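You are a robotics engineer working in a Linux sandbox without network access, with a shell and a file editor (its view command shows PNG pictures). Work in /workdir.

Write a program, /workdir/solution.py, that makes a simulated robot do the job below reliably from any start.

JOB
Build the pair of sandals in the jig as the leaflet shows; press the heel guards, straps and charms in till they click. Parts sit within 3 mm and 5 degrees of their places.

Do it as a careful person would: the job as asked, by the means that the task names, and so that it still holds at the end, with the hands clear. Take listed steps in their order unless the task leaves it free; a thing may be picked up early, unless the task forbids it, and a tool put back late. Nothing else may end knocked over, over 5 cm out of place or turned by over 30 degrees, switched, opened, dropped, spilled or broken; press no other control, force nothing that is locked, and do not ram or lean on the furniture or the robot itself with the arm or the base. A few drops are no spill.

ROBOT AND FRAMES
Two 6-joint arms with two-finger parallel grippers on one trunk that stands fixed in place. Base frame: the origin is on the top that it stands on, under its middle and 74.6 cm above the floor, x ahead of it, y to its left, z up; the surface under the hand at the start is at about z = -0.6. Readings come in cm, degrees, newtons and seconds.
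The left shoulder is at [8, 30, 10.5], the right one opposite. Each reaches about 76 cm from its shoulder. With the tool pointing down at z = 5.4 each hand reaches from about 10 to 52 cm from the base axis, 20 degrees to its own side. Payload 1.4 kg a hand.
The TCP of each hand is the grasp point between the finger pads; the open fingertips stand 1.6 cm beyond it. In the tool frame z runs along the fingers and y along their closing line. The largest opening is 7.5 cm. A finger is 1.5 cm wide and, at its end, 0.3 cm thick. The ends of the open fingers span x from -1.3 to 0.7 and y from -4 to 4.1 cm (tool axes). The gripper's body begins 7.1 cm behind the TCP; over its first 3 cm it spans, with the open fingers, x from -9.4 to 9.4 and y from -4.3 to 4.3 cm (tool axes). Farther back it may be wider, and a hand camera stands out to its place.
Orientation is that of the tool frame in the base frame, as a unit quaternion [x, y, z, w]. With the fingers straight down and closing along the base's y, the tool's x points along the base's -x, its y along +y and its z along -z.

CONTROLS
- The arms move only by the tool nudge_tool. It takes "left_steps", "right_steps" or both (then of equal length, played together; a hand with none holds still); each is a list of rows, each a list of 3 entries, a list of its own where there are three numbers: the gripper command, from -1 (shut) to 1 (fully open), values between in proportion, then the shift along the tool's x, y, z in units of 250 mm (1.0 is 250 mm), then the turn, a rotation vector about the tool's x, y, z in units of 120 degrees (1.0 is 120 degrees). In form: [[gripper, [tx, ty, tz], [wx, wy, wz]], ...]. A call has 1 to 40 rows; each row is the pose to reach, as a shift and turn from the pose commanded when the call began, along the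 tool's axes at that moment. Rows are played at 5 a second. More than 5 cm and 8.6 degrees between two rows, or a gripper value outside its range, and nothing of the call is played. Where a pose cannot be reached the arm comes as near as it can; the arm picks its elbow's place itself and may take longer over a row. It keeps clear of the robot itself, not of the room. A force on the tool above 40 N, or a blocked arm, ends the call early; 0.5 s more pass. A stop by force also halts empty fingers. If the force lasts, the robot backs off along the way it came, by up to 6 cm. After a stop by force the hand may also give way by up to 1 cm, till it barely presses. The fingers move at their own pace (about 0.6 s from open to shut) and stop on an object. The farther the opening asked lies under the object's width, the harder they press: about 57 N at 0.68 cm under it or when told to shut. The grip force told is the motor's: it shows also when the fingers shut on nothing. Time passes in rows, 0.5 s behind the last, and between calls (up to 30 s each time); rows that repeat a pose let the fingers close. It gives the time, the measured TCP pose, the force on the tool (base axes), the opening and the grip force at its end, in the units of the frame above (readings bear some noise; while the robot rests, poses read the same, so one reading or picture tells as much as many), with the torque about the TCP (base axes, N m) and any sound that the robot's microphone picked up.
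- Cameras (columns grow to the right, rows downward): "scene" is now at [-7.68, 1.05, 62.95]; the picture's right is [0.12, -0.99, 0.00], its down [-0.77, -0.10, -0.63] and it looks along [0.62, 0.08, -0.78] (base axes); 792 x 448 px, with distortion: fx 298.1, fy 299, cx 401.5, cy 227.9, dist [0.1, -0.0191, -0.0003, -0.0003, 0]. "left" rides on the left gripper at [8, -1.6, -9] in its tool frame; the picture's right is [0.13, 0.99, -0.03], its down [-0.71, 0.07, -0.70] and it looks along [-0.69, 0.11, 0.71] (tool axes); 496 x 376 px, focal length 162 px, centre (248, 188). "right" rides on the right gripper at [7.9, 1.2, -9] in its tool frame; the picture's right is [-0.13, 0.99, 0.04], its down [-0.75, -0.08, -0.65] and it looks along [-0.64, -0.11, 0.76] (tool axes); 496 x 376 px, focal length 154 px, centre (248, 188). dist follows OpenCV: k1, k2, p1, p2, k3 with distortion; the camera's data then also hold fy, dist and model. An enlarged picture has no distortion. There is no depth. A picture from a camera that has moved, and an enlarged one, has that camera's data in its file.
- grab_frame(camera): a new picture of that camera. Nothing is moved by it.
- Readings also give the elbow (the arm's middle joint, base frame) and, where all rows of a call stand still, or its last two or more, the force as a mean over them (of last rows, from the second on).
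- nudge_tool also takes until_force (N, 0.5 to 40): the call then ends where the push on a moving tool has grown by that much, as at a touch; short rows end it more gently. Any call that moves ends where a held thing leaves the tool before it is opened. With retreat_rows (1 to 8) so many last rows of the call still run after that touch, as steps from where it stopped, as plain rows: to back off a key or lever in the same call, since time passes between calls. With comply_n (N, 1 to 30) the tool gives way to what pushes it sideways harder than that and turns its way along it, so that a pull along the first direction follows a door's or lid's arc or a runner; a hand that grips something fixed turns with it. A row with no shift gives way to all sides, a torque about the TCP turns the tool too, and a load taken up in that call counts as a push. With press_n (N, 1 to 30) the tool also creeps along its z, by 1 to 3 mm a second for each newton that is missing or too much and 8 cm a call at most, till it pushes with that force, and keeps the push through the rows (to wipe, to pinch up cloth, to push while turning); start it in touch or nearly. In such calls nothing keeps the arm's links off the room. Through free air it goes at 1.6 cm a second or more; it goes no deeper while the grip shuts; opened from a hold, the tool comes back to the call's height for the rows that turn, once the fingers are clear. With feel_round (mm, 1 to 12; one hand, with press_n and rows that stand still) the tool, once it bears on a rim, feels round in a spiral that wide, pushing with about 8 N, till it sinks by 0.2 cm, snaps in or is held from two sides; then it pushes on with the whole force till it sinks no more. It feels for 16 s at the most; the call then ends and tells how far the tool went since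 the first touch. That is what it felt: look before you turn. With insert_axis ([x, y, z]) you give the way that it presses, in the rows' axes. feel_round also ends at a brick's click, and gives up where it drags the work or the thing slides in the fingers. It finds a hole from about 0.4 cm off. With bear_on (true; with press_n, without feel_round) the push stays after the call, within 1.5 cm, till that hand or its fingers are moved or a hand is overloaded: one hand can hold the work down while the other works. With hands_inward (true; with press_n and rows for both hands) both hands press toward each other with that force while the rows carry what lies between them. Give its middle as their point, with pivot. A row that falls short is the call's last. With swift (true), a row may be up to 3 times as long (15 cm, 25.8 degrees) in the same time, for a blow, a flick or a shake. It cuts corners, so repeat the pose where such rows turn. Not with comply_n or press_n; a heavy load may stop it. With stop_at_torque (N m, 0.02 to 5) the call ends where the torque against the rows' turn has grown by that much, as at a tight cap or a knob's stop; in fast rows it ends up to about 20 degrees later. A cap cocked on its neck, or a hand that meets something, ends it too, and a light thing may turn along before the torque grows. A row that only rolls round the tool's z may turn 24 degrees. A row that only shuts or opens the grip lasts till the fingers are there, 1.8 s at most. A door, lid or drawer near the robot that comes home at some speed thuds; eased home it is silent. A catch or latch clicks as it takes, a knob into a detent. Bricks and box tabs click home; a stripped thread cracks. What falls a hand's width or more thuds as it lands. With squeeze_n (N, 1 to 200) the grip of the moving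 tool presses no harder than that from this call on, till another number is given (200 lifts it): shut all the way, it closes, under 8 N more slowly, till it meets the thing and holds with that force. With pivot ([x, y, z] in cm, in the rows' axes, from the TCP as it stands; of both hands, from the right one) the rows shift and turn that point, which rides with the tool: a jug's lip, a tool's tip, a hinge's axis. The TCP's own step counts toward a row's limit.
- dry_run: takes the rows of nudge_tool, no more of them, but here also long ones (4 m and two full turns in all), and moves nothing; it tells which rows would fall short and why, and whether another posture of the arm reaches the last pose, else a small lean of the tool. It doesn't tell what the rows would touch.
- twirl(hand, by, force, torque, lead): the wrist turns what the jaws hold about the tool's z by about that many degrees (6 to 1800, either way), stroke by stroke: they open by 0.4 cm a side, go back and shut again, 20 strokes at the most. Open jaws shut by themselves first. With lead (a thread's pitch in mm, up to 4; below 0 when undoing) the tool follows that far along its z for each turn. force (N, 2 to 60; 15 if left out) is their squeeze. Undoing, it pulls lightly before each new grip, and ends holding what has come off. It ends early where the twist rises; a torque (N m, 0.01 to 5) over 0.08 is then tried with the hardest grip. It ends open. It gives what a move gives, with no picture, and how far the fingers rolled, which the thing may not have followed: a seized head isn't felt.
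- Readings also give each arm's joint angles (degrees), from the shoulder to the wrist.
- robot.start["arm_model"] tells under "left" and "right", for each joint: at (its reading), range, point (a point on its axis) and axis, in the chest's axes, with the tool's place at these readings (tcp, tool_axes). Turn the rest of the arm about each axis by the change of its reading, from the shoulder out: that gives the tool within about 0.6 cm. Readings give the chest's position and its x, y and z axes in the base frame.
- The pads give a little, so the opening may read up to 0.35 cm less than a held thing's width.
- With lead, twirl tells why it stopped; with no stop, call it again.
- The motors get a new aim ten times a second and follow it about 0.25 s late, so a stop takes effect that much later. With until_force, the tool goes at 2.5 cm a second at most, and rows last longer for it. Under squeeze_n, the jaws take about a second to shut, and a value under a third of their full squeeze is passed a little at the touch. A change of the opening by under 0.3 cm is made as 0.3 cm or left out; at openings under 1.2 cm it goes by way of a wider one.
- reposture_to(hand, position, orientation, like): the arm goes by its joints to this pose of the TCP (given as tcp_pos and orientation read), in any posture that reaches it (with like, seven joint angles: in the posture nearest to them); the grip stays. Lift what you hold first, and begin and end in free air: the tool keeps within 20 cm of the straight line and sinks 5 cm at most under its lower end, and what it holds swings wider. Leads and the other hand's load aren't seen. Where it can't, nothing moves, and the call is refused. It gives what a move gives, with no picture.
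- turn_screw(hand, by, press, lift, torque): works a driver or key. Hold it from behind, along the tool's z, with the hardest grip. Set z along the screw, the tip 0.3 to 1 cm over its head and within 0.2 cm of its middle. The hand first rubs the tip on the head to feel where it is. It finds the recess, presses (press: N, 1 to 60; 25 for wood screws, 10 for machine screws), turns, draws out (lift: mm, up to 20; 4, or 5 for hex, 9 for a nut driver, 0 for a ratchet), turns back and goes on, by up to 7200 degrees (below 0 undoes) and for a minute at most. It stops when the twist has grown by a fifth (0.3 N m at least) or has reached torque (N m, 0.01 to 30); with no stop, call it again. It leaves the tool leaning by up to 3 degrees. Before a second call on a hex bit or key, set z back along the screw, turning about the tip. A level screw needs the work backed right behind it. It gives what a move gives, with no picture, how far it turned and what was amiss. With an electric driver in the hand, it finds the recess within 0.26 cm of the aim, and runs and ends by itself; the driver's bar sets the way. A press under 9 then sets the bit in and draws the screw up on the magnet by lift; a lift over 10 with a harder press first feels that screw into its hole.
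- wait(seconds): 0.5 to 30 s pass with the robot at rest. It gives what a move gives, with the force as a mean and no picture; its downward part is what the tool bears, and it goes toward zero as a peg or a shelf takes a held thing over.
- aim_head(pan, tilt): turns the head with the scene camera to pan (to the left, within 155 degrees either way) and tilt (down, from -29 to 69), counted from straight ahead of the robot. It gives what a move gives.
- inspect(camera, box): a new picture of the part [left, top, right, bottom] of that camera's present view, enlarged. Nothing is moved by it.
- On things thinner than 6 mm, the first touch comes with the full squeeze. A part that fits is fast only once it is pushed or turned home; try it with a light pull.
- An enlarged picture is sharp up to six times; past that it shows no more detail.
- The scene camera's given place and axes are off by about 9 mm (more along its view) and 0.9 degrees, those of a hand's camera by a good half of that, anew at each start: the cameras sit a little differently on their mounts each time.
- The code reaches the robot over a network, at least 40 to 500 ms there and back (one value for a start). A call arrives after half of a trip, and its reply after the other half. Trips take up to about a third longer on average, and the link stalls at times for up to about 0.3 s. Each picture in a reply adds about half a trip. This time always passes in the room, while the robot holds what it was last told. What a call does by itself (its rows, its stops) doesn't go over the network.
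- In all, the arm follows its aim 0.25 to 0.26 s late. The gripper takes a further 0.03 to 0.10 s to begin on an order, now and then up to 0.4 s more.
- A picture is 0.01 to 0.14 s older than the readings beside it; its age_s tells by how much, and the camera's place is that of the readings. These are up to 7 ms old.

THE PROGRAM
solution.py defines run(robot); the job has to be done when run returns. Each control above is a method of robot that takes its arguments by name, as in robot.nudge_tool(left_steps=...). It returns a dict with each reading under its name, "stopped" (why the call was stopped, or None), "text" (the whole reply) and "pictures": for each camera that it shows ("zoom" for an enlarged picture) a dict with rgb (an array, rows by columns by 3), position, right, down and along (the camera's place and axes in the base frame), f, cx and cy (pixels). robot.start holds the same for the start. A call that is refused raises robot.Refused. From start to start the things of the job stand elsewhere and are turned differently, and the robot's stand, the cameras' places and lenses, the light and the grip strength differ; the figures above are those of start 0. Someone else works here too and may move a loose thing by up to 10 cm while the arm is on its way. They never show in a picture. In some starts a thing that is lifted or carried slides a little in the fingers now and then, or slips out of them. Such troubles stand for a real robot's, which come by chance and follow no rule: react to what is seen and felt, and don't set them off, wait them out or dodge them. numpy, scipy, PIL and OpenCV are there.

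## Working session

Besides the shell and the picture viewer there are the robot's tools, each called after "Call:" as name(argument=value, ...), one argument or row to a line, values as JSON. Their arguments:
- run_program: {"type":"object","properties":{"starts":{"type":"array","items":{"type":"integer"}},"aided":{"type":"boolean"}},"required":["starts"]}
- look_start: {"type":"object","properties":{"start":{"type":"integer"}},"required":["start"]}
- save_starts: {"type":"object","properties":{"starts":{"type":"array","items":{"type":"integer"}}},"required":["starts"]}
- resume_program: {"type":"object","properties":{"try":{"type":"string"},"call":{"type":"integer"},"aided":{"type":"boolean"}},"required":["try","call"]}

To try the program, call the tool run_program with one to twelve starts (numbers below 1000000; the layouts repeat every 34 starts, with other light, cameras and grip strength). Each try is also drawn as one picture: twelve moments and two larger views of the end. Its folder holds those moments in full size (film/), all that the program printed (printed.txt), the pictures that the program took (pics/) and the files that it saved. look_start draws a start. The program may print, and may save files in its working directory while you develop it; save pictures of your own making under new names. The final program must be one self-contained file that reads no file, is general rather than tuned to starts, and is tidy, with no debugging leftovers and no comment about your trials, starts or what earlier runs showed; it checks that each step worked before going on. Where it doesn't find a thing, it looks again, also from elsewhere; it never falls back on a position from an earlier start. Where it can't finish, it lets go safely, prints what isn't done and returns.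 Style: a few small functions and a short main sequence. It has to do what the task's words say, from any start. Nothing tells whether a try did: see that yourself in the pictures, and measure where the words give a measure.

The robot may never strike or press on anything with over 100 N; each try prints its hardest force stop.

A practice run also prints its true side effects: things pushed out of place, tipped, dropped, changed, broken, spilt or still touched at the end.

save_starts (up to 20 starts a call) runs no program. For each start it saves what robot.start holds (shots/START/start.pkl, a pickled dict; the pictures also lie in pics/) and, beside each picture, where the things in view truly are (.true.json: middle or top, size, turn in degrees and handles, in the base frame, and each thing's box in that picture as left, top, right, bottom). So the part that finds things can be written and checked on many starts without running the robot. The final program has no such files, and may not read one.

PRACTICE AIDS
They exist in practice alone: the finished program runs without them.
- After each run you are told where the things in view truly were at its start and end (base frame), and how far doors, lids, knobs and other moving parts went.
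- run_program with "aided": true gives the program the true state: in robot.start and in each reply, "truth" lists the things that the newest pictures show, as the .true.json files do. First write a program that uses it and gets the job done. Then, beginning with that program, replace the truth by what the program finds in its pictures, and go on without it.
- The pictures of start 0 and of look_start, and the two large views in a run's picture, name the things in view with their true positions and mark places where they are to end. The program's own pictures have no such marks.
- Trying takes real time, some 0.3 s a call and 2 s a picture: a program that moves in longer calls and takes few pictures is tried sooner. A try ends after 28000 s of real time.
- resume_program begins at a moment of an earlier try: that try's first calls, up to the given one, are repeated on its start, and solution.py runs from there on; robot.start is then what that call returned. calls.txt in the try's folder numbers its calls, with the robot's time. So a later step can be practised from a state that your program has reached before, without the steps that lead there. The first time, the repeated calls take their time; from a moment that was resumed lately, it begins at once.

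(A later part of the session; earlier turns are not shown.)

```bash
cd /workdir; cat src/8_*.py
```

```text
# ------------------------------------------------------------------ choosing grasps

# By kind: squeeze (N), force that presses it home (N), height of the approach, how far short of its seat it is let go
Handling = namedtuple('Handling', 'squeeze force rise short')
HANDLING = {'sole': Handling(14, 6, 2.4, 0), 'cushion': Handling(9, 6, 1.8, .5), 'footbed': Handling(10, 6, 1.8, .27),
            'guard': Handling(6, 34, 3.4, .5), 'strap': Handling(6, 34, 2.4, .4), 'charm': Handling(200, 34, 2.2, 0)}
# Where on the pads a part may sit: x in the tool's frame, distance from the tip, cost
PADS = [(.07, .75, 0), (.07, .42, .2), (.07, .28, .5), (.4, .23, 1), (-.3, .23, 1)]
DEEP_PADS = [(.07, 1.5, 0), (.07, 1.1, .7)]  # a heel guard turns out of a shallow pinch
END_PINCHES = {'footbed': [((0, 5.3, .7), 0, 4.9, 2), ((0, -3.5, .7), 0, 4.55, 2)],
               'strap': [*(((x, 0, 3.3), 90, 5.6, abs(x)) for x in (-2.3, -1.3, 1.3, 2.3)),
                         *(((0, y, 2.6), 0, 5.84, 4) for y in (-1.7, 1.7))]}
Grasps = namedtuple('Grasps', 'pose width opening cost')
Place = namedtuple('Place', 'host T cost short is_seat', defaults=(0, 0, False))
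Move = namedtuple('Move', 'cost arm grasp width opening place')


def opposite_sides(outline, z, step, most_skew=.4):
    """Pinches across an outline, whose two points of contact face each other well enough."""
    for angle in np.arange(0, 180, step):
        R = turn('z', angle)[:2, :2]
        along, aside = (outline @ R).T
        a, b = aside[along > along.max() - .03], aside[along < along.min() + .03]
        skew = max(a.min() - b.max(), b.min() - a.max(), 0) / np.ptp(along)
        if skew < most_skew:
            centre = R @ ((along.max() + along.min()) / 2, (a.mean() + b.mean()) / 2)
            pointed = max(np.ptp(a), np.ptp(b)) < .25 * np.ptp(along)
            yield (*centre, z), angle, np.ptp(along), 8 * skew + .7 * pointed + np.ptp(along) / 2


def pinches(part):
    """Where the fingers may close on a part: the point between them, their direction about z, the width and a cost."""
    top, outline = part.mesh.hull[:, 2].max(), part.mesh.hull[:, :2]
    if part.kind == 'charm':
        heights = (.47, .6 if tilt(part.T) < 135 else .27)
        return [(*pinch, cost + extra) for z, extra in zip(heights, (0, .7))
                for *pinch, cost in opposite_sides(outline, z, 9)]
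    if part.kind == 'cushion':
        return list(opposite_sides(outline, top - .1, 15))
    if part.kind == 'footbed':
        return [((0, y, top - .15), 0, 4.9, abs(y - .5) / 3) for y in (-1, .5, 2, 3.5)]
    if part.kind == 'sole':
        sides = [[np.interp(y, *side[np.argsort(side[:, 1])].T[::-1])
                  for side in (outline[outline[:, 0] < 0], outline[outline[:, 0] > 0])]
                 for y in (-1, -2.5, -4)]
        return [(((a + b) / 2, y, -.4), 0, b - a, -y / 4) for y, (a, b) in zip((-1, -2.5, -4), sides)]
    if part.kind == 'guard':
        return [((0, -.44, top / 2 + z), 0, 4.89, abs(z) / 2) for z in (-1.3, -.6, 0, .6, 1.3)]
    return [((0, .3, 2.3), 0, 5.84, 4), ((0, 0, top - 1), 90, 5.6, 0)]


def make_grasps(points, pitches, pads, margins=(.55, .3)):
    """Poses of the tool in a part's frame."""
    rows = [(pose(point) @ turn('z', angle + flip) @ turn('y', 180 + pitches) @ pose((-x, 0, depth - TIP)),
             width, min(WIDEST, width + 2 * margin), cost + pad_cost + 4 * (margins[0] - margin))
            for (point, angle, width, cost), flip, (x, depth, pad_cost),
            margin in itertools.product(points, (-90, 90), pads, margins)]
    poses, *others = zip(*rows)
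    return Grasps(np.concatenate(poses), *(np.repeat(column, len(pitches)) for column in others))


def deepened(grasps, corners):
    """The grasps, pushed on till each fingertip has passed the corner that it will close on."""
    _, across, along = np.moveaxis(move(inv(grasps.pose), corners), -1, 0)
    contacts = [np.where(side > side.max(1, keepdims=True) - .03, along, np.inf).min(1) for side in (across, -across)]
    return grasps._replace(pose=grasps.pose @ pose(np.outer((np.max(contacts, 0) + .22 - TIP).clip(0), (0, 0, 1))))


def endways(grasps):
    """The grasps, turned so that they close along the part's z."""
    return grasps._replace(pose=turn('y', 90) @ grasps.pose)


def rolled(grasps, roll):
    """The grasps, with the hand tipped toward one finger."""
    return grasps._replace(pose=grasps.pose @ lift(TIP - .5) @ turn('x', roll) @ lift(.5 - TIP))


def grasps_of(part, more_pinches=(), roll=0):
    most = 42 if len(part.rests) == 1 else 180
    pitches = np.arange(-most, min(most + 1, 180), 5. if part.kind == 'guard' else 6.)
    sets = [make_grasps([*pinches(part), *more_pinches], pitches,
                        {'charm': PADS[1:], 'guard': DEEP_PADS}.get(part.kind, PADS))]
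    if part.kind == 'charm':
        sets.append(endways(make_grasps([(((PEG - HEAD) / 2, 0, 0), 0, HEAD + PEG, 4)], pitches, PADS[:3])))
    if part.kind == 'guard':
        rims = [((-GUARD_HEIGHT / 2, y, x), 0, GUARD_HEIGHT, 3) for x, y in arc(2.35, 205, 335, 3)]
        sets.append(endways(make_grasps(rims, pitches, PADS[:1])))
    grasps = rolled(Grasps(*map(np.concatenate, zip(*sets))), roll)
    if part.kind == 'charm':
        return deepened(grasps, part.mesh.hull)
    return grasps._replace(width=grasps.width * np.cos(np.radians(roll)))


def peg_grasps(roll):
    """Holds on a charm's peg that reach past its tapered end and keep clear of its head."""
    points = [((0, 0, .24 - PEG), angle, PEG_WIDTH, 0) for angle in range(0, 180, 10)]
    grasps = rolled(make_grasps(points, np.arange(60., 301, 6), PADS[1:]), roll)
    return selected(grasps, move(grasps.pose, SHUT_TIPS)[..., 2].max(1) < 0)


def makeshift_grasps(part):
    """Sets of holds that will do to fetch a part: near its ends, askew, by a peg, or with the hand tipped."""
    ends = END_PINCHES.get(part.kind, [])
    for slant in (0, 9, 17, 24, 31):
        askew = [(point, angle + side * slant, width / np.cos(np.radians(slant)), cost + 2)
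                 for point, angle, width, cost in pinches(part) + ends
                 for side in (-1, 1) if slant and part.mesh.size > 5]
        yield grasps_of(part, ends + askew)
        for side in (-1, 1) if slant and len(part.rests) > 1 else ():
            yield grasps_of(part, ends, side * slant)
        if part.kind == 'charm':
            yield from map(peg_grasps, {-slant, slant})


def selected(grasps, which):
    return Grasps(*(column[which] for column in grasps))


def workable(arm, places, grasps, costs, room, rise, enough=np.inf, one_per=None):
    """Adds to the costs, by place and grasp, what it takes to get the hand there; infinite where that cannot be done.

    The cheapest pairs are tried first, till there are enough, or if asked till there is one per 'place' or 'grasp'.
    """
    downward, sideways = (places[:, 2, :3] @ grasps.pose[:, :3, axis].T for axis in (2, 1))
    pairs = np.argwhere(np.isfinite(costs) & (downward < -.5) & ((abs(sideways) < .45) | (grasps.opening == 0)))
    i, k = pairs[RANDOM.permutation(len(pairs))[:20000]].T
    T, totals = places[i] @ grasps.pose[k], np.full(costs.shape, np.inf)
    q = arm.joints(np.array([T, lift(rise) @ T]))
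    slack = arm.leeway(q).min(0)
    cost = costs[i, k] + 4 * (1 + downward[i, k]) + 4 * abs(sideways[i, k]) + (10 - slack).clip(0) / 5
    order, key = np.flatnonzero(slack > 3), {'place': i, 'grasp': k, None: np.arange(len(i))}[one_per]
    order = order[room.headroom(room.wide, move(T[order], BODY_CORNERS)) > -.1]
    order = order[np.argsort(cost[order])]
    while len(order) and enough > 0:
        n = order[:200]
        fingers = move(T[n], finger_points(grasps.opening[k[n]]))
        free = np.minimum(room.headroom(room.fine, fingers), room.headroom(room.wide, move(T[n], BODY)) - .2)
        cost[n] += 4 * (.3 - free).clip(0) + (.3 - room.headroom(room.wide, fingers)).clip(0, .5)
        cost[n] += 10 * (room.headroom(room.wide, fingers[:, FINGER_ROOTS]) < 0) + 3 * room.crowding(move(T[n], BODY))
        n = n[free > .04]
        from_itself = self_gap(arm, q[:, n], grasps.opening[k[n]]).min(0)
        cost[n] += 10 * (1.2 - from_itself).clip(0)
        n = n[arm_is_clear(arm, q[:, n], room).all(0) & (from_itself > arm.least_gap)]
        totals[i[n], k[n]] = cost[n]
        order, enough = order[200:][~np.isin(key[order[200:]], key[n])], enough - len(n)
    return totals


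def leaning(T, axis, lean):
    """The pose, tipped about one of its own axes."""
    return T @ pose(R=spin(np.multiply.outer(lean, axis)))


def tipped_back(part, seat, ahead, height, lean):
    """A heel guard's pose over its slot, leaning back on its foot."""
    foot = pose(move(seat, part.mesh.middle) + (0, -1, -GUARD_HEIGHT / 2))
    return pose((0, ahead, part.entry + height)) @ foot @ turn('x', lean) @ inv(foot) @ seat


def present_hold(arm):
    return Grasps(arm.grasp[None], np.array([arm.span]), np.array([arm.width + .4]), np.zeros(1))


def ways_to_take(arm, part, room, grasps=None):
    if arm.load:
        return present_hold(arm)
    T, grasps = part.T, grasps or grasps_of(part)
    costs = grasps.cost + norm(T[:3, 3] - arm.base[:3, 3]) / 30
    alike = [norm(angles(inv(hold) @ grasps.pose), axis=1) < 10
             for side, hold in part.failed_holds[-8:] if side == arm.side]
    costs += .5 * len(alike) + np.array([0, 3, np.inf])[np.minimum(sum(alike), 2)]
    costs = workable(arm, T[None], grasps, costs[None], room, HANDLING[part.kind].rise)[0]
    grasps = selected(grasps._replace(cost=costs), np.isfinite(costs))
    eyes = (lift(HANDLING[part.kind].rise) @ T @ grasps.pose @ arm.mount)[:, :3, 3]
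    return grasps._replace(cost=grasps.cost + 3 * room.cover(eyes, part.middle))


def handling_costs(arm, part, places, grasps, room, **limits):
    """By place and grasp: the cost of holding the part there."""
    _, poses, costs, short, is_seat = map(np.array, zip(*places))
    # Squeezed across, a strap misses its slots
    too_narrow = np.outer(is_seat, abs(grasps.pose[:, 0, 1]) > .7) & (part.kind == 'strap')
    costs = np.where(too_narrow, np.inf, costs[:, None] + grasps.cost)
    if part.kind == 'charm' and is_seat.all():  # it turns in a skewed pinch, and only an upright hand can press it home
        square = [width for _, _, width, _ in opposite_sides(part.mesh.hull[:, :2], 0, 9, .05)]
        costs += np.where(np.isin(grasps.width, square), 3 * (grasps.pose[:, 2, 2] > -.94), np.inf)
    if part.kind == 'guard' and is_seat.all():
        for lean in (7, 14):
            costs += 4 * np.isinf(workable(arm, tipped_back(part, poses, -.3, .3, lean), grasps, costs, room, .3))
    return workable(arm, pose(np.outer(short, (0, 0, 1))) @ poses, grasps, costs, room,
                    HANDLING[part.kind].rise, **limits)


def moves(arms, part, places, room, holds=None):
    """For the places that the part can be taken to: the best move to each, the cheapest first."""
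    found = []
    for arm in arms:
        grasps = ways_to_take(arm, part, room, holds)
        if len(grasps.pose) and places:
            costs = handling_costs(arm, part, places, grasps, room, enough=400)
            found += [Move(row[k], arm, grasps.pose[k], grasps.width[k], grasps.opening[k], place)
                      for place, row, k in zip(places, costs, costs.argmin(1)) if np.isfinite(row[k])]
    return sorted(found, key=lambda option: option.cost)


def seat_places(part):
    seats = part.seats[(tilt(part.seats) < 90) | (part.kind == 'guard' and not part.turned_over)]
    return [Place(part.host, T, 0, HANDLING[part.kind].short, True) for T in seats]


def awkwardness(part, poses):
    """How far these poses are turned from the part's seat."""
    between = inv(part.seat @ part.symmetry[:1 if part.turned_over else None])[:, None] @ poses
    turned = np.degrees(np.arccos(((np.trace(between[..., :3, :3], axis1=-2, axis2=-1) - 1) / 2).clip(-1, 1)))
    return (tilt(between) / 15 + turned / 90).min(0)


def table_places(part, arms, room):
    """Free places on the table, in front of the robot, where the part may be laid down."""
    spots = Chart(TABLE[0] + 10, (TABLE[1, 0] - 10, 6), 4).points().reshape(-1, 3) + (*RANDOM.uniform(-3, 1, 2), 0)
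    clearance = Room.chart.lookup(ndimage.distance_transform_edt(room.fine == 0), spots) * Room.chart.step
    reach = np.array([abs(norm((spots - arm.base[:3, 3])[:, :2], axis=1) - 32) for arm in arms])
    costs = reach.min(0) / 8 + norm(spots, axis=1) / 25 + (11 - clearance).clip(0) / 3
    good = np.flatnonzero((clearance > 3) & (move(inv(arms[0].stand), spots)[:, 0] > 14))
    for_each_and_all = (costs + np.vstack([reach, reach.max(0)]) / 5)[:, good] + RANDOM.uniform(0, 1.5, len(good))
    chosen = np.unique(good[np.argsort(for_each_and_all)[:, :4]])
    rests = [alike for rest in part.rests
             for alike in sorted(part.symmetry[:, :3, :3] @ rest, key=part.T[2, :3].dot)[:2]]
    turns = orientations(np.unique(np.round(rests, 6), axis=0), folds(1), 30) @ pose(-part.mesh.middle)
    turns[:, 2, 3] -= move(turns, part.mesh.hull)[..., 2].min(1)
    poses = (pose(spots[chosen])[:, None] @ turns).reshape(-1, 4, 4)
    samples = part.mesh.points[::len(part.mesh.points) // 60] - part.mesh.middle
    footprint = part.mesh.middle + np.vstack([samples * .4, samples + .5 * unit(samples)])
    free = Room.chart.lookup(room.wide, move(poses, footprint)).max(1) == 0
    shaky = [max(0, 12 - steadiness(part.mesh, -T[2, :3])) for T in turns]
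    costs = np.add.outer(costs[chosen], shaky).ravel() + awkwardness(part, poses) + RANDOM.uniform(2, 3, len(poses))
    return [Place(None, T, cost) for T, cost in zip(poses[free], costs[free])]


def hole_places(part):
    """A charm can stand in its hole, turned any way, while the hand takes a new hold."""
    poses = part.seats[0] @ turn('z', np.arange(0, 360, 15))
    return [Place(part.host, T, cost + RANDOM.uniform(9, 10), .3) for T, cost in zip(poses, awkwardness(part, poses))]


def slanted(part, place):
    """Ways to let a part go at a slant, from which it sinks onto a place where it lies on its side."""
    along = place.T[:3, 2]
    across = np.cross((0, 0, 1), along)
    for slant in {'charm': [12 * across], 'guard': [42 * across, 90 * along, -90 * along]}.get(part.kind, []):
        T = nudged(place.T @ pose(part.mesh.middle), np.r_[0, 0, 0, slant]) @ pose(-part.mesh.middle)
        if abs(along[2]) < .1:
            yield place._replace(T=lift(-move(T, part.mesh.hull)[:, 2].min()) @ T,
                                 cost=place.cost + 3 + norm(slant) / 10)


def stages(arms, part, room):
    """The part's seat, and then the places from which it takes one, two and three moves to get there."""
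    goals = seat_places(part)
    yield goals
    places = table_places(part, arms, room) + (hole_places(part) if part.kind == 'charm' else [])
    grasps = grasps_of(part)
    fit_now = np.isfinite([workable(arm, part.T[None], grasps, grasps.cost[None], room, 1)[0] for arm in arms]).any(0)
    grasps = selected(grasps, fit_now | (RANDOM.permutation(len(grasps.pose)) < 6000))
    for _ in range(3):
        costs = np.full(len(places), np.inf)
        for arm in arms if goals and places else []:
            onward = handling_costs(arm, part, goals, grasps, room, one_per='grasp').min(0)
            useful = selected(grasps._replace(cost=onward), np.isfinite(onward))
            by_grasp = handling_costs(arm, part, places, useful, room, one_per='place')
            costs = np.minimum(costs, by_grasp.min(1, initial=np.inf))
        goals = [place._replace(cost=cost) for place, cost in zip(places, costs) if np.isfinite(cost)]
        goals += [other for place in goals for other in slanted(part, place)]
        yield goals


def next_move(bench, part):
    """The first of the fewest moves that take the part to its seat, if there are any."""
    room = bench.room(part)
    if any(len(ways_to_take(arm, part, room).pose) for arm in bench.arms):
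        for goals in stages(bench.arms, part, room):
            for plan in moves(bench.arms, part, goals, room):
                return plan


def free_slides(bench, part, room, grazing):
    """Steps by which a part can slide, with costs that are lower the easier it is to get at afterwards."""
    outline, foot = ring(part.outline, 0), move(part.T, part.mesh.hull)[:, 2].min()
    rim = np.linspace(outline, np.roll(outline, 1, 0), 8).reshape(-1, 3) + (0, 0, foot)
    core = rim - (.75 if grazing else .4) * unit(rim - rim.mean(0))
    space = ndimage.distance_transform_edt(room.fine == 0) * Room.chart.step
    on_a_sandal = foot > SOLE_HEIGHT and bench.jig.distance_to([part.middle]) < 0  # which would be dragged along
    ways = ring(circle(1, 72 if grazing else 24), 0)
    for way, length in itertools.product(ways, () if on_a_sandal else (2, 4.5, 8)):
        places = part.middle, part.middle + length * way
        track = core + way * np.linspace(0, length, 14)[:, None, None]
        overlaps = (Room.chart.lookup(room.fine, track) > foot + .1).sum(1)
        to_edge = [np.min([at[:2] - TABLE[0], TABLE[1] - at[:2]]) for at in places]
        reach = [min(abs(norm((at - arm.base[:3, 3])[:2]) - 32) for arm in bench.arms) for at in places]
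        comes_free = np.diff(overlaps).max() <= 0 and overlaps[-1] == 0
        if comes_free and to_edge[1] > min(to_edge[0], 6) and reach[1] < max(reach[0], 24):
            around = min(Room.chart.lookup(space, places[1]), 3.5)
            yield length * way, 2 * max(reach[1], 10) - 2 * around - length / 2 + RANDOM.uniform(0, 3)


def touch_points(part, way, offsets):
    """Where the shut fingertips may start to push a part this way, with costs. A guard rocks if pushed across."""
    corners = move(part.T, part.mesh.hull) - part.middle
    sides = ConvexHull(corners[:, :2]).equations
    *normal, offset = sides[(sides[:, :2] @ way[:2] / sides[:, 2]).argmax()]
    behind = part.middle - way * offset / (way[:2] @ normal) + (0, 0, corners[:, 2].min())
    cost = part.mesh.size * (1 - (way[:2] @ normal) ** 2)
    cost += 16 * (part.kind == 'guard') * np.cross(way, part.T[:3, 2])[2] ** 2
    return [(behind - back * way + aside * np.cross(way, (0, 0, 1)), cost + 2 * abs(back - 1.2) + 8 * abs(aside), back)
            for back in (.7, 1.2, 2, 3) for aside in offsets]


def pushes(arm, part, slides, offsets, room, without):
    """The arm's best way to make each slide: the cost, the arm, the tool's first pose and step, and the part's step."""
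    options = [(point, step + (back - .4) * unit(step), cost + extra) for step, cost in slides
               for point, extra, back in touch_points(part, unit(step), offsets)]
    points, steps, costs = map(np.array, zip(*options))
    outward = np.interp(norm((part.middle - arm.base[:3, 3])[:2]), (8, 20, 40, 60), (-35, 0, 0, 35))
    aside, lean, twist = RANDOM.uniform((-50, outward - 24, -120), (50, outward + 24, 120), (600, 3)).T
    poses = turn('z', aside) @ natural(arm, part.middle, lean, twist) @ pose((-.07, 0, .7 - TIP))
    poses[:, 2, 3] += .35 - move(poses, SHUT_TIPS)[..., 2].min(1)
    grasps = Grasps(poses, *np.zeros((3, len(poses))))
    grasps = selected(grasps, arm.leeway(arm.joints(pose(part.middle) @ poses)) > 0)
    edge_on = 1 - abs(unit(steps) @ unit(grasps.pose[:, :3, 1] * (1, 1, 0)).T)
    overhang = (-unit(steps) @ grasps.pose[:, :3, 2].T).clip(0)  # fingers that lean over a part press it down
    costs = costs[:, None] + 6 * edge_on + 40 / part.mesh.size * overhang ** 2
    totals = workable(arm, pose(points), grasps, costs, room, HANDLING[part.kind].rise, 3000)
    for share in (1, .5):
        totals[np.isinf(workable(arm, pose(points + share * steps), grasps, totals, without, 1))] = np.inf
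    for (gain, _), rows in zip(slides, np.split(np.arange(len(points)), len(slides))):
        if totals[rows].min(initial=np.inf) < np.inf:
            i = rows[totals[rows].min(1).argmin()]
            yield totals[i].min(), arm, pose(points[i]) @ grasps.pose[totals[i].argmin()], steps[i], gain


def best_slide(bench, part):
    """A way to push a part to where it is easier to get at, if possible to where a hand can take it."""
    room, without, moved, grasps = bench.room(), bench.room(part), copy.copy(part), grasps_of(part)

    def cost_with_taking(way):
        moved.T, moved.failed_holds = pose(way[-1]) @ part.T, []
        costs = np.concatenate([np.full(8, 70),
                                *(ways_to_take(arm, moved, without, grasps).cost for arm in bench.arms)])
        return way[0] + np.sort(costs)[:8].mean()
    for grazing in (False, True):  # if need be it grazes a neighbour, and is pushed off its middle
        slides, offsets = list(free_slides(bench, part, without, grazing)), (-.8, -.4, 0, .4, .8) if grazing else [0]
        ways = [way for arm in bench.arms if slides for way in pushes(arm, part, slides, offsets, room, without)]
        if ways:
            return min(sorted(ways, key=lambda way: way[0])[:30], key=cost_with_taking)[1:]
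```

```bash
cd /workdir; export OPENBLAS_NUM_THREADS=1; cat t102.py; cat t118.py | head -60
```

```text
import sys,pickle,devrun,time
from sandals import *
np.set_printoptions(precision=2,suppress=True,linewidth=200)
A=sys.argv[1:]
for ck,sn in zip(A[2::2],A[3::2]):
    b=devrun.loadck(A[0],int(ck));p=b.parts[int(A[1])]
    b.confirm(p,pickle.load(open('runs/%s/snaps/%04d.pkl'%(A[0],int(sn)),'rb'))['T'] if sn!='0' else p.T)
    room=b.room(p)
    print(ck,p.middle,'ways',[len(ways_to_take(a,p,room).pose) for a in b.arms],'makeshift',[sum(len(ways_to_take(a,p,room,g).pose) for a in b.arms) for g in makeshift_grasps(p)])
    s=best_slide(b,p)
    if s:print('   slide',s[0].side,s[2],180-tilt(s[1]),s[1][2,1])
import sys,pickle,devrun,time
import sandals
from sandals import *
np.set_printoptions(precision=2,suppress=True,linewidth=200)
for ck in (280,304):
    b=devrun.loadck('064_start555',ck);p=b.parts[9];room=b.room();without=b.room(p)
    print(ck,p.middle,'axis',p.T[:3,2],[norm((p.middle-a.base[:3,3])[:2]) for a in b.arms])
    sl=list(free_slides(b,p,without,False));print(' slides',sorted({int(np.degrees(np.arctan2(s[1],s[0]))%360+.5) for s,_ in sl}))
    for arm in b.arms:
        aside,lean,twist=RANDOM.uniform((-50,25,-120),(50,62,120),(20000,3)).T
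        poses=turn('z',aside)@natural(arm,p.middle,lean,twist)@pose((-.07,0,.7-TIP))
        poses[:,2,3]+=.35-move(poses,SHUT_TIPS)[...,2].min(1)
        g=Grasps(poses,*np.zeros((3,len(poses))))
        for ang in range(180,346,15):
            way=np.array([np.cos(np.radians(ang)),np.sin(np.radians(ang)),0]);out=[]
            for pt,c,back in touch_points(p,way,[0]):
                t=workable(arm,pose(pt)[None],g,np.zeros((1,len(poses))),room,3.4)[0];ok=np.isfinite(t)
                out.append('%.1f:%d'%(back,ok.sum())+(' (a%.0f l%.0f t%.0f)'%(np.median(aside[ok]),np.median(lean[ok]),np.median(abs(twist[ok]))) if ok.any() else ''))
            print('  ',arm.side,ang,*out)
```

```bash
cd /workdir; cat src/9_*.py
```

```text
# ------------------------------------------------------------------ looking

def detail_support(mesh, detail, T, view, blockers):
    """How well the view shows the edges that the mask picks out."""
    scale = max(1, .06 * view.focal[0] / norm(T[:3, 3] - view.T[:3, 3]))
    return support(mesh.picked(detail), T, view, blockers, scale)


def right_way_round(strap, mesh, T, view, blockers, trust):
    """A strap's ends differ only by its tabs: the pose, turned round if these match better so by over the trust."""
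    _, y, z = strap.mesh.points.T
    tabs = (z < 1.2) * ((abs(mesh.along[:, 1]) < .5) | (y > 1.7))
    kept, turned = (detail_support(mesh, tabs, way, view, blockers) for way in T @ folds(2))
    return T @ turn('z', 180 * (turned > kept + trust))


def is_empty_pocket(bench, part, T, view, blockers):
    """The jig's pockets look like soles, but have no wells."""
    filled = any(other.kind == 'footbed' and other.host is part and other.carried for other in bench.parts)
    wells = (abs(part.mesh.points - (0, 0, -.8)) < (1.9, 7, .7)).all(1)
    in_doubt = part.kind == 'sole' and not filled and bench.jig.distance_to([T[:3, 3]]) < 0
    return in_doubt and detail_support(part.mesh, wells, T, view, blockers) < -4


def refit(bench, arm, thing, spread, guesses=None, axes=np.eye(3), mesh=None):
    """Takes a picture and fits a thing whose pose is nearly known: the pose and the share of edges that match."""
    guesses, mesh = np.array(guesses or [thing.T]), mesh or thing.mesh
    middles, blockers = move(guesses, mesh.middle), bench.blockers(arm, thing)
    view = arm.view(middles.mean(0), mesh.size + 1.5 + np.ptp(middles[:, 2]))
    per_cm = view.focal[0] / norm(middles[0] - view.T[:3, 3])
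    scales = np.geomspace(max(3, per_cm * spread[0] / 3), max(1, per_cm * .035), 4)[[0, 1, 2, 3, 3]]
    fits = [fit(mesh, guess, [view], spread, blockers, scales, axes) for guess in guesses]
    while len(fits) < 8 and max(share for _, share in fits) < .55:
        start = nudged(guesses[0], np.kron(np.eye(2), axes) @ RANDOM.normal(0, spread))
        fits.append(fit(mesh, guesses[0], [view], spread, blockers, scales, axes, start))
    T, share = max(fits, key=lambda found: found[1])
    if len(guesses) == 1:  # a small thing's size tells little of its distance
        sight = unit(move(T, mesh.middle) - view.T[:3, 3])
        off, way = np.array([move(T, mesh.middle) - middles[0], sight]) @ axes / spread[:3]
        T = pose(-sight * (off @ way) / (way @ way + (mesh.size / .3) ** 2)) @ T
        if thing.kind == 'strap' and not thing.placed and share > .55:
            T = right_way_round(thing, mesh, T, view, blockers, .7)
    log('  refit', thing.name, share, gap(guesses[0], T)); snap(view, thing, T, blockers, None if mesh is thing.mesh or thing.kind == "charm" else (arm.grasp, min(1, (arm.width + .03) / arm.span)))  # DEV
    return T, share


def locate(bench, arm, host):
    """Where this hand's camera sees a thing that should stand still."""
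    fits = [refit(bench, arm, host, (.15, .15, .12, .6, .6, 1))]
    if fits[0][1] < .5:
        fits.append(refit(bench, arm, host, (.45, .45, .25, 1, 1, 1.5)))
    T, share = max(fits, key=lambda found: found[1])
    displaced = share > .55 and (abs(gap(host.T, T)) > (.7, .7, .55, 5, 5, 5)).any()
    if host.host and (share < .33 or displaced):
        for part in bench.parts:
            part.placed &= part.kind != 'sole' or part not in (host, host.host)
        raise Trouble('the %s has left its place' % host.name)
    return T if share > .42 else host.T


def nearest_seat(part):
    return part.look_alike(part.seats[0], part.T)


def misfit(part):
    """How far a part is from its seat: sideways, upward at its worst corner, and turned about the vertical."""
    seat, hull = nearest_seat(part), part.mesh.hull
    off = gap(seat @ pose(part.mesh.middle), part.T @ pose(part.mesh.middle))
    return norm(off[:2]), (move(part.T, hull) - move(seat, hull))[:, 2].max(), abs(off[5]) * (len(part.symmetry) < 20)


def in_its_host(part):
    toppled = part.kind == 'charm' and tilt(part.T) > 35
    return part.host is not None and part.host.placed and misfit(part)[0] < 1.5 and misfit(part)[1] > -1 and not toppled


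def find_in_seat(bench, arm, part):
    """Looks whether a part stands in its seat, at whatever depth."""
    seen = locate(bench, arm, part.host) @ inv(part.host.T)
    guesses = [lift(height) @ seen @ nearest_seat(part) for height in np.arange(0, part.entry + .4, .25)]
    T, share = refit(bench, arm, part, (.15, .15, .2, 5, 5, 6), guesses)
    found = share > .5 and move(T, part.mesh.middle)[2] > move(guesses[0], part.mesh.middle)[2] - .45
    if found:
        log('  yaw', 'seated', part.name, share, 'target', gap(np.eye(4), seen)[5], 'supposed', 0., 'seen', gap(nearest_seat(part), T)[5], part.clicked) if part.kind == 'charm' else 0  # DEV
        part.T, part.seen_closely = inv(seen) @ T, True
    return found


def possible_poses(part, slanting):
    """Sets of poses that a part may have at its supposed place, at rest or leaning, each with how unlikely it is."""
    if part.outlines:
        turns = turn('z', heading(part.T) + np.array([-4, -2, 0, 2, 4, 176, 178, 180, 182, 184]))
        tips = list(itertools.product((-8, 0, 8), (-20, 0, 20), [0])) if slanting else [(0, 0, 0)]
        slants = pose(R=spin(np.array(tips, float)))
        return [(pose(part.middle) @ (turns[:, None] @ slants).reshape(-1, 4, 4) @ pose(-part.mesh.middle), 0)]
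    if slanting:
        turns = Rotation.from_quat(RANDOM.normal(size=(4 * (40 + 160 // len(part.symmetry)), 4))).as_matrix()
        return [(poses, 0) for poses in np.split(pose(part.middle) @ pose(R=turns) @ pose(-part.mesh.middle), 4)]
    toppled = part.kind == 'charm' and part.confirmed and tilt(part.T) > 35  # it will not get back on its peg
    others = [(part.poses_at(part.middle, 12, [rest]),
               .1 * np.exp(-steadiness(part.mesh, rest) / 4) + .15 * (toppled and rest[2] < -.99))
              for rest in part.rests]
    return [(part.T[None], 0), *others]


def half_hidden(bench, arm, part, T, view):
    """Fits a small part on the table again, without the edges that other things hide: the score and the pose."""
    lying = copy.copy(part)
    lying.T = lowered(part.mesh, T, view.T[:3, 3], 0 * bench.ground)
    return best_pose(part, lying.T[None], view, .1, (.2, .2, .1, 3, 3, 8), 1, bench.blockers(arm, lying))[:2]


def recognise(bench, arm, part):
    """Searches a close picture for a part that may lie any way round near its supposed place."""
    doubtful = part.kind == 'charm' or part.kind == 'sole' and not part.confirmed
    if not doubtful and in_its_host(part) and find_in_seat(bench, arm, part):
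        return True
    reach, enough = 1.2 if part.outlines else 2, .49 if 'cloud' in part.name else .56
    view, fingers = arm.view(part.middle, part.mesh.size + 2 * reach), move(arm.tool, finger_triangles(arm.width))
    twins = [other for other in bench.loose() if other.kind == part.kind and part.outlines] or [part]
    heights, options = bench.heights(part), []
    for slanting in (False, True):
        spread = (1, 1, .3, 1, 1, 10) if part.outlines and not slanting else (1, 1, 1, 8, 8, 15)
        for one, (poses, doubt) in itertools.product(twins, possible_poses(part, slanting)):
            score, T, share = best_pose(one, poses, view, reach, spread, 2 + 3 // len(part.rests), fingers)
            score *= not is_empty_pocket(bench, one, T, view, fingers)
            adrift = abs(hover(one, T, heights)) * (not in_its_host(part))
            worth = score - doubt - .08 * slanting - np.interp(adrift, (.25, .9), (0, .15))
            options.append((worth, max(score, min(share - .08, score + .15)) - .05 * slanting, T, one))
        _, score, T, found = max(options, key=lambda option: option[0])
        log(' recognise', part.name, '->', found.name, score, gap(part.T, T), 'tilt', tilt(T), 'low', move(T, part.mesh.hull)[:, 2].min(), 'SLANT' * slanting); snap(view, found, T)  # DEV
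        if not .2 < score < enough + .1 * (part.carried and bench.jig.distance_to(part.outline) < 0):
            break
    if .3 < score < enough and part.mesh.size < 5 and bench.jig.distance_to([move(T, part.mesh.middle)]) > 0:
        (score, T), enough = half_hidden(bench, arm, part, T, view), .5
        log(' half_hidden', part.name, score, gap(part.T, T)); snap(view, found, T)  # DEV
    if score > enough:
        if part.kind == 'strap':
            T = min(T @ folds(2), key=lambda way: norm(gap(way, part.T)))
            T = right_way_round(part, part.mesh, T, view, fingers, .15 * part.confirmed)
        T, part.T = found.look_alike(T, part.T), found.T
        bench.confirm(found, T)
    return score > enough and found is part


def examine(bench, part):
    """Looks at a part, and at what lies close to it, with a hand's camera."""
    if part.T is None:
        bench.find(part)
    for _ in range(3):
        for _, sight, q, arm in bench.viewpoints(part.middle, part.mesh.size, part.sights[-2:])[:1]:
            part.sights.append(sight)
            with contextlib.suppress(Trouble):
                bench.go(arm, q, WIDEST)
                if recognise(bench, arm, part):
                    return [recognise(bench, arm, other)
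                            for other in bench.neighbours(part, 3) if not other.seen_closely]
    part.lose()
    raise Trouble('the %s is not where it was seen' % part.name)


# ------------------------------------------------------------------ taking and placing

def held_shape(arm):
    """The held part as it looks: a charm's flanks sink into the pads, the other parts are squashed."""
    mesh = arm.load.mesh
    if arm.load.kind != 'charm':
        return mesh.squashed(arm.grasp, min(1, (arm.width + .03) / arm.span))
    across = move(inv(arm.grasp), mesh.points)[:, 1]
    return mesh.picked((across > across.min() + .15) & (across < across.max() - .15))


def check_hold(bench, arm):
    """Measures how the part sits in the hand, where it may have turned or slid."""
    part = arm.load
    part.T = arm.tool @ inv(arm.grasp)
    mesh = held_shape(arm)
    T, share = refit(bench, arm, part, (.15, .06, .15, 2, 4, 4), None, arm.tool[:3, :3], mesh)
    if share < .6:
        pinch = arm.tool @ lift(TIP - .5)
        swung = pinch @ turn('y', np.arange(-30, 31, 15)) @ inv(pinch) @ part.T
        guesses = [T @ turn('z', angle) for T in swung
                   for angle in (range(-45, 46, 15) if part.kind == 'charm' else [0])]
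        wider = refit(bench, arm, part, (.4, .1, .4, 6, 10, 10), guesses, arm.tool[:3, :3], mesh)
        T, share = wider if wider[1] > share + (.18 if part.kind == 'charm' else .06) else (T, share)
    if share < .46 or arm.width < .4 * arm.span:
        raise Trouble('the %s does not sit in the hand as it should' % part.name)
    supposed, part.T, arm.grasp = part.T, T, inv(T) @ arm.tool
    if norm(gap(supposed, T)) > 120:
        raise Trouble('the %s is the wrong way round in the hand' % part.name)


def feel_beside(bench, arm, part, T):
    """Touches the surface beside a part, if the fingers get there from the pose: how much higher it is than thought."""
    room, level = bench.room(part), move(part.T, part.mesh.hull)[:, 2].min()
    points = move(T, np.vstack([finger_points(arm.width), BODY]))
    lowest = points[points[:, 2].argmin()]
    flat = room.headroom(room.wide, points) > lowest[2] - level - .05
    flat &= Room.chart.lookup(room.fine, lowest) > level - .1
    return arm.touch_down(T, level) - level if flat and lowest[2] < level + 1.2 else np.inf


def approach(bench, arm, part, T, opening):
    """Brings the hand over the pose and looks at the part once more: its pose and the share of edges that match."""
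    above = lift(HANDLING[part.kind].rise) @ T
    bench.go(arm, arm.joints(above), opening)
    arm.glide(above, 4)
    return refit(bench, arm, part, (.25, .25, .15, 2, 2, 5))


def still_there(bench, arm, part):
    """After a doubtful look: the part's pose, if it lies about as it did."""
    supposed = part.T
    if recognise(bench, arm, part) and (abs(gap(supposed, part.T)) < (1, 1, .5, 12, 12, 12)).all():
        return part.T
    part.seen_closely = False
    raise Trouble('the %s has moved' % part.name)


def close_in(bench, part, plan):
    """Brings the open fingers round the part, feeling for the height of a small one. Returns the part's pose."""
    arm = plan.arm
    T, share = approach(bench, arm, part, part.T @ plan.grasp, plan.opening)
    # If the part is hidden from here, or has kept lying in the hand's shadow, the last good look has to do
    blind = len(part.failed_holds) > 2 or bench.room(part).cover((arm.tool @ arm.mount)[:3, 3], part.middle) > 1
    if share < .58 or norm(gap(part.T, T)) > 120:
        T = part.T if blind and share < .58 else still_there(bench, arm, part)
    arm.glide(lift(HANDLING[part.kind].rise - .6) @ T @ plan.grasp, 3)
    higher = feel_beside(bench, arm, part, T @ plan.grasp) if part.mesh.size < 5 and not in_its_host(part) else np.inf
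    log('  felt', higher, 'BLIND' * int(blind))  # DEV
    if abs(higher) < .55:
        T = lift(part.middle[2] + higher - move(T, part.mesh.middle)[2]) @ T
        seen, share = refit(bench, arm, part, (.3, .3, .04, 2, 2, 5), [T])
        if share > .48:
            T = seen
        elif not blind:
            part.seen_closely = False
            raise Trouble('the %s has moved' % part.name)
    if arm.settle(T @ plan.grasp, .1 if part.kind == 'charm' else .13) > .5:
        arm.rise(2)
        part.seen_closely = False
        raise Trouble('the fingers do not get down to the %s' % part.name)
    return T


def seize(bench, part, plan):
    """Closes the fingers on a part. Returns the tool's pose."""
    arm, handling = plan.arm, HANDLING[part.kind]
    part.failed_holds.append((arm.side, plan.grasp))
    part.T = T = close_in(bench, part, plan)
    tool = arm.tool
    if part.kind == 'guard':  # held tighter, it springs from the fingers or is too narrow for its slot
        arm.grip(plan.width + .25)
        arm.grip(plan.width - (.14 if plan.place.is_seat else .45 if in_its_host(part) else .3))
    else:
        arm.pinch(handling.squeeze)
    log(' gripped', part.name, 'width', arm.width, 'of', plan.width, 'force', arm.reply[arm.side + '_gripper_force'], gap(tool, arm.tool))  # DEV
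    arm.load, arm.handled, arm.grasp, arm.span = part, part, inv(T) @ tool, plan.width
    part.seen_closely, part.carried, part.sights = False, True, []
    arm.grasp = arm.grasp @ pose((0, (inv(arm.grasp) @ plan.grasp)[1, 3], 0))
    widest = 1.7 if plan.width == PEG_WIDTH else plan.width  # to fetch a charm, its head does as well as its peg
    if not (.5 if part.kind == 'strap' else .8) * plan.width - .35 < arm.width < widest + .3:
        let_go(arm, plan.opening, handling.rise)
        raise Trouble('the fingers missed the %s' % part.name)
    return tool


def take(bench, part, plan):
    start, part.presses = seize(bench, part, plan), 0
< truncated lines 272-338 >
def best_lean(bench, arm, seat):
    """How far the hand can tip the held heel guard back over its slot, and whether it can hold it there at all."""
    leans = np.array([14., 10, 7, 3, 0])
    costs = workable(arm, tipped_back(arm.load, seat, 0, 0, leans), present_hold(arm), -leans[:, None],
                     bench.room(), .6)[:, 0]
    return leans[np.minimum(costs, 99 + leans).argmin()], np.isfinite(costs).any()


def hook_in(bench, arm, host, seat):
    """Sets a heel guard's back behind the footbed and rights it, so that it finds its slot. Returns the seat's pose."""
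    part, target = arm.load, host.T @ seat
    for other in bench.parts:  # the footbed may shift meanwhile, and will be checked again
        other.placed &= other.kind != 'footbed' or other.host is not host
    for tried in range(3):
        lean, possible = best_lean(bench, arm, target)
        if tried and not possible:
            break
        arm.glide(tipped_back(part, target, -.3, .6, lean) @ arm.grasp, 6)
        check_hold(bench, arm)
        target = locate(bench, arm, host) @ seat
        aim = lift((0, .2, -.2)[part.misses % 3]) @ target
        foot = part.mesh.hull[move(target, part.mesh.hull)[:, 2] < move(target, part.mesh.middle)[2]]
        arm.settle(tipped_back(part, aim, -.3, .3, lean) @ arm.grasp, .09, move(inv(arm.grasp), foot))
        for stage in (aim, .15, .08, lean), (target, .13, -.45, lean), (target, .03, -.6, 0):
            arm.glide(tipped_back(part, *stage) @ arm.grasp, 6, .3)
        check_hold(bench, arm)
        depth = part.entry - (move(part.T, foot) - move(target, foot))[:, 2].max()
        log('  depth', depth, gap(target, part.T))  # DEV
        if depth > .2 and norm(gap(target, part.T)[3:]) < 12:
            return target
        part.misses += 1
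        arm.rise(1)
    raise Trouble('the %s does not go into the %s' % (part.name, host.name))


def put(bench, plan):
    """Carries the held part to its place, as squarely as the hand can hold it there, and lets go of it."""
    arm, part, (host, T, *_) = plan.arm, plan.arm.load, plan.place
    handling, leans = HANDLING[part.kind], np.arange(-12., 13, 2)
    poses = leaning(T, arm.grasp[:3, 1], leans)
    costs = workable(arm, lift(plan.place.short + .15) @ poses, present_hold(arm), abs(leans)[:, None], bench.room(),
                     handling.rise - .5)[:, 0]
    lean = leans[np.minimum(costs, 99 + abs(leans)).argmin()] * (len(part.rests) > 1)
    log(' put', part.name, host and host.name, costs.min(), 'lean', lean, 'grasp off', gap(np.eye(4), inv(plan.grasp) @ arm.grasp))  # DEV
    entry = 0 if host is None else part.entry
    target = leaning(T, arm.grasp[:3, 1], lean)
    bench.go(arm, arm.joints(lift(min(handling.rise, entry + 1.5)) @ target @ arm.grasp))
    if host is None:
        with contextlib.suppress(Trouble):
            check_hold(bench, arm)
        arm.glide(lift(-.1 - move(target, part.mesh.hull)[:, 2].min()) @ target @ arm.grasp, 8, .4)
    else:
        seat = inv(host.T) @ target
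        if part.kind == 'guard':
            target = hook_in(bench, arm, host, seat)
        else:
            target = enter(bench, arm, host, seat, plan.place.is_seat)
        goal = lift(max(0, handling.short - .2)) @ target @ arm.grasp
        if part.kind == 'footbed':  # there is no room for the fingers to open beside it, below the sole's rim
            below_rim = target[2, 3] + part.entry - move(goal, finger_points(arm.width))[:, 2].min()
            goal = lift(max(0, below_rim + .13)) @ goal
        arm.glide(goal, 7 if part.kind == 'footbed' else 3, .3)
        if plan.place.is_seat and not handling.short:
            force = handling.force if tilt(goal) > 155 and part.kind == 'charm' else 6
            press(arm, goal, move(target, (*part.mesh.middle[:2], 0)), force)
    narrow = host is not None and part.kind == 'cushion'  # opened wider, the fingers wedge in the sole's recess
    let_go(arm, arm.span + .3 if narrow else max(plan.opening, arm.width + .6), handling.rise)
    part.T = T
    return arm


def press_on_top(bench, part):
    """Presses a part home with the fingertips, which first work it toward its seat."""
    y, opening, ways = {'guard': (-1.45, 3.5, [0]), 'strap': (.6, 0, [0, 90])}.get(part.kind, (0, 0, [0, 90]))
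    top = move(part.T, (0, y, 0))
    top[2] = move(part.T, part.mesh.hull)[:, 2].max() - .5 * (part.kind == 'sole')
    grasps = make_grasps([((0, 0, 0), way, opening, way / 90) for way in ways], np.arange(-35., 36, 5),
                         [(.07, 0, 0)], (0,))
    grasps = grasps._replace(cost=grasps.cost + 30 * (1 + grasps.pose[:, 2, 2]))
    above, room = lift(.6) @ pose([top]), bench.room()
    costs = [workable(arm, above, grasps, grasps.cost[None] + (arm is not bench.active), room, 1)[0]
             for arm in bench.arms]
    if not np.isfinite(costs).any():
        raise Trouble('no hand gets at the %s' % part.name)
    which, k = np.unravel_index(np.argmin(costs), np.shape(costs))
    tips = move(grasps.pose[k], finger_points(opening))
    arm, T = bench.arms[which], pose(top - tips[tips[:, 2] < tips[:, 2].min() + .06].mean(0)) @ grasps.pose[k]
    bench.go(arm, arm.joints(lift(1.5) @ T), opening)
    arm.handled = part
    arm.settle(lift(.4) @ T, .12)
    arm.glide(lift(-.1) @ T, 2, .2)
    T = pose((*gap(part.T, nearest_seat(part))[:2], -.1)) @ T
    if HANDLING[part.kind].force < 10:
        arm.stir(lift(-.2) @ T, top, .2, 2)
    press(arm, T, top, HANDLING[part.kind].force)
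    arm.rise(2)


def press_in_hand(bench, part):
    """Takes hold of a charm that stands loose in its hole, sets it straight and presses it home."""
    seat, handling = nearest_seat(part), HANDLING[part.kind]
    for plan in moves(bench.arms, part, [Place(part.host, seat, is_seat=True)], bench.room(part))[:1]:
        seize(bench, part, plan)
        check_hold(bench, plan.arm)
        goal = pose(gap(seat, part.T)[:3]) @ seat @ plan.arm.grasp
        plan.arm.glide(goal, 6, .3)
        plan.arm.stir(goal, part.middle, .22, 0)
        press(plan.arm, goal, part.middle, handling.force)
        let_go(plan.arm, plan.opening, handling.rise)


# ------------------------------------------------------------------ the job

def carry(bench, part, plan):
    log(' direct' if plan.place.is_seat else ' aside', part.name, plan.arm.side, plan.cost, plan.place.host and plan.place.host.kind, plan.place.T[:2, 3], 'tilt', tilt(part.T), tilt(plan.place.T), 'tool', 180 - tilt(part.T @ plan.grasp), 180 - tilt(plan.place.T @ plan.grasp), 'pad', move(inv(plan.grasp), part.mesh.centre_of_mass)[::2], 'w', plan.width, plan.opening)  # DEV
    take(bench, part, plan)
    arm, part.failed_holds = put(bench, plan), []
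    arm.least_gap = arm.other.least_gap = LEAST_GAP
    if plan.place.is_seat and find_in_seat(bench, arm, part) or part.clicked:
        make_fast(bench, part)


def slide(bench, part):
    """Slides a part a little way with the shut fingers, if that can be done."""
    if not part.seen_closely:
        examine(bench, part)
    plan = best_slide(bench, part)
    if plan:
        arm, T, step, gain = plan
        log(' shove', part.name, arm.side, part.middle, step, 180 - tilt(T), 'side', T[2, 1], 'axis', abs(unit(step) @ part.T[:3, 2]))  # DEV
        start, share = approach(bench, arm, part, T, 0)
        start = start if share > .58 else part.T
        T = pose((move(start, part.mesh.middle) - part.middle) * (1, 1, 0)) @ T
        level = move(T, SHUT_TIPS)[:, 2].min() - .35
        arm.settle(T, .2)
        higher = arm.touch_down(T, level) - level
        if higher > .75:
            arm.rise(2)
            part.seen_closely = False
            raise Trouble('the fingers do not get down beside the %s' % part.name)
        T = lift(np.clip(higher, -.3, .3) - .2) @ T
        log('  slide felt', move(arm.tool, finger_points(0))[:, 2].min() - level, 'tip', move(arm.tool, SHUT_TIPS)[:, 2].min() - level)  # DEV
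        arm.glide(T, 2)
        arm.glide(pose(step) @ T, 2, .3)
        arm.glide(pose(step - .5 * unit(step) + (0, 0, .2)) @ T, 2)
        arm.rise(HANDLING[part.kind].rise + 1)
        arm.grip(next((width for width in (WIDEST, 5, 2.5) if self_gap(arm, arm.q, width) > 1), 0))
        part.seen_closely, part.failed_holds = False, []
        for share in (1, .2, .6):  # it may have slipped past the fingers on the way
            part.T = pose(share * gain) @ start
            if recognise(bench, arm, part):
                break
        return True


def lay_down(bench, part, holds=None):
    """Carries a part to a free place elsewhere on the table, if that can be done."""
    if not part.seen_closely:
        examine(bench, part)
    room = bench.room(part)
    places = [place for place in table_places(part, bench.arms, room) if norm(place.T[:3, 3] - part.middle) > 10]
    for plan in moves(bench.arms, part, places, room, holds)[:1]:
        carry(bench, part, plan)
        examine(bench, part)
        return True


def fetch(bench, part):
    """Lays a part down by a makeshift hold, unless it has kept slipping from the fingers where it lies."""
    return len(part.failed_holds) < 3 and any(lay_down(bench, part, holds) for holds in makeshift_grasps(part))


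def set_aside(bench, part):
    """Moves a part to where there is more room; if no hand gets at it, a neighbour goes first."""
    near, further = ([other for other in bench.neighbours(part, reach) if part.made_way.count(other) < 2]
                     for reach in (2, 13))
    for way, parts in [(lay_down, [part, *near]), (fetch, [part]), (slide, [part]),
                       (lay_down, further), (fetch, further), (slide, further)]:
        for one in parts:
            if way(bench, (bench.lying_on(one) or [one])[0]):
                return part.made_way.append(one)
    part.failed_holds, part.made_way, part.seen_closely = [], [], False
    for arm in bench.arms:
        arm.least_gap = max(arm.least_gap - .3, -1.3)
    raise Trouble('no hand gets at the %s' % part.name)


def near_seat(part):
    """Whether a part lies so well in its seat that pressing will bring it home."""
    aside, high, turned = misfit(part)
    limit = part.entry + {'guard': -.1, 'strap': -.1, 'charm': -.2}.get(part.kind, .4)
    jammed = part.presses > (5 if part.kind == 'guard' else 2) and (high > .28 or HANDLING[part.kind].force > 10)
    upside_down = part.turned_over and tilt(part.T) > 90
    return aside < .5 and -.6 < high < limit and turned < 12 and not jammed and not upside_down


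def turn_over(part):
    """A heel guard's ends look alike, but only one of them clicks: notes that it stands on the wrong one."""
    log(' turn_over')  # DEV
    part.T = part.look_alike(part.T, part.T @ part.symmetry[int(tilt(part.T) < 90)])
    part.turned_over, part.presses = True, 0


def make_fast(bench, part):
    """Presses on a part that lies in its seat, till it is home."""
    for pressed in range(3):
        aside, high, turned = misfit(part)
        log(' misfit', part.name, aside, high, turned, 'clicked', part.clicked)  # DEV
        if part.clicked or (HANDLING[part.kind].force < 10 and aside < .25 and high < .28 and turned < 4.5):
            part.T, part.placed = nearest_seat(part), True
            return
        if not near_seat(part):
            break
        if part.kind == 'guard' and (pressed and high < .5 or part.presses > 4):
            return turn_over(part)
        part.presses += 1
        (press_in_hand if part.kind == 'charm' else press_on_top)(bench, part)
        examine(bench, part)
    raise Trouble('the %s is not in its seat' % part.name)


def advance(bench, part):
    """Takes the next step that brings the part to its seat."""
    examine(bench, part)
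    if part.clicked or near_seat(part):
        return make_fast(bench, part)
    for other in bench.in_the_way(part):
        return set_aside(bench, other)
    plan = next_move(bench, part)
    return carry(bench, part, plan) if plan else set_aside(bench, part)


def free_hand(bench, arm):
    """Lays down what a hand still holds, on a free place if it can, or notes that it is lost."""
    part, room = arm.load, bench.room()
    part.T = arm.tool @ inv(arm.grasp)
    if arm.width < .1 or arm.reply[arm.side + '_gripper_force'] < .25:
        arm.load = None
        return part.lose()
    if part.clicked:
        return let_go(arm, arm.width + .8, 2.5)
    for plan in moves([arm], part, table_places(part, [arm], room), room)[:2]:
        with contextlib.suppress(Trouble):
            return put(bench, plan) if arm.load else None
    points = np.vstack([move(inv(arm.grasp), part.mesh.points), BODY, finger_points(arm.width)])
    with contextlib.suppress(Trouble):
        arm.glide(lift(-max(room.headroom(room.fine, move(arm.tool, points)), 0)) @ arm.tool, 3)
    let_go(arm, arm.width + .8, 2.5)


def next_step(bench, parts):
    """What to do next, and to which part. All must be accounted for, since a stray one may lie in another's way."""
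    for part in parts:
        if part.T is None or part.kind == 'charm' and not part.confirmed:
            return examine, part
    part = next(part for part in parts if not part.placed)
    for other in [] if in_its_host(part) else bench.in_the_way(part):
        return set_aside, other
    return advance, part


def attempt(bench, step, part):
    """Takes a step, and tidies up after a mishap. Returns what went wrong, if anything did."""
    try:
        step(bench, part)
    except MISHAPS as trouble:
        log('TROUBLE', part.name, trouble if isinstance(trouble, Trouble) else 'CRASH ' + __import__('traceback').format_exc())  # DEV
        held = bench.active.load
        if held:
            with contextlib.suppress(*MISHAPS):
                free_hand(bench, bench.active)
                examine(bench, held)
        return trouble


def build(bench):
    """Fits all parts. Gives up when one of them has taken many tries while the work has got no further."""
    tries, trouble, furthest = Counter(), None, 0
    while not all(part.placed for part in bench.parts):
        step, part = next_step(bench, bench.parts)
        furthest = max(furthest, sum(other.placed for other in bench.parts))
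        tries[part, furthest] += 1 + 2 * (part.T is None)
        if tries[part, furthest] > 45:
            raise Trouble(trouble or 'the %s does not go into its place' % part.name)
        trouble = attempt(bench, step, part)


def run(robot):
    bench = None
    try:
        bench = Bench(robot)
        bench.prepare()
        build(bench)
    except (robot.Refused, *MISHAPS) as why:
        left = ', '.join(part.name for part in bench.parts if not part.placed) if bench else 'all parts'
        print('Stopped: %s. Not fitted: %s.' % (why, left))
    if bench:
        with contextlib.suppress(robot.Refused, *MISHAPS):
            for arm in bench.arms:
                if arm.load:
                    free_hand(bench, arm)
        bench.raise_arms()
```

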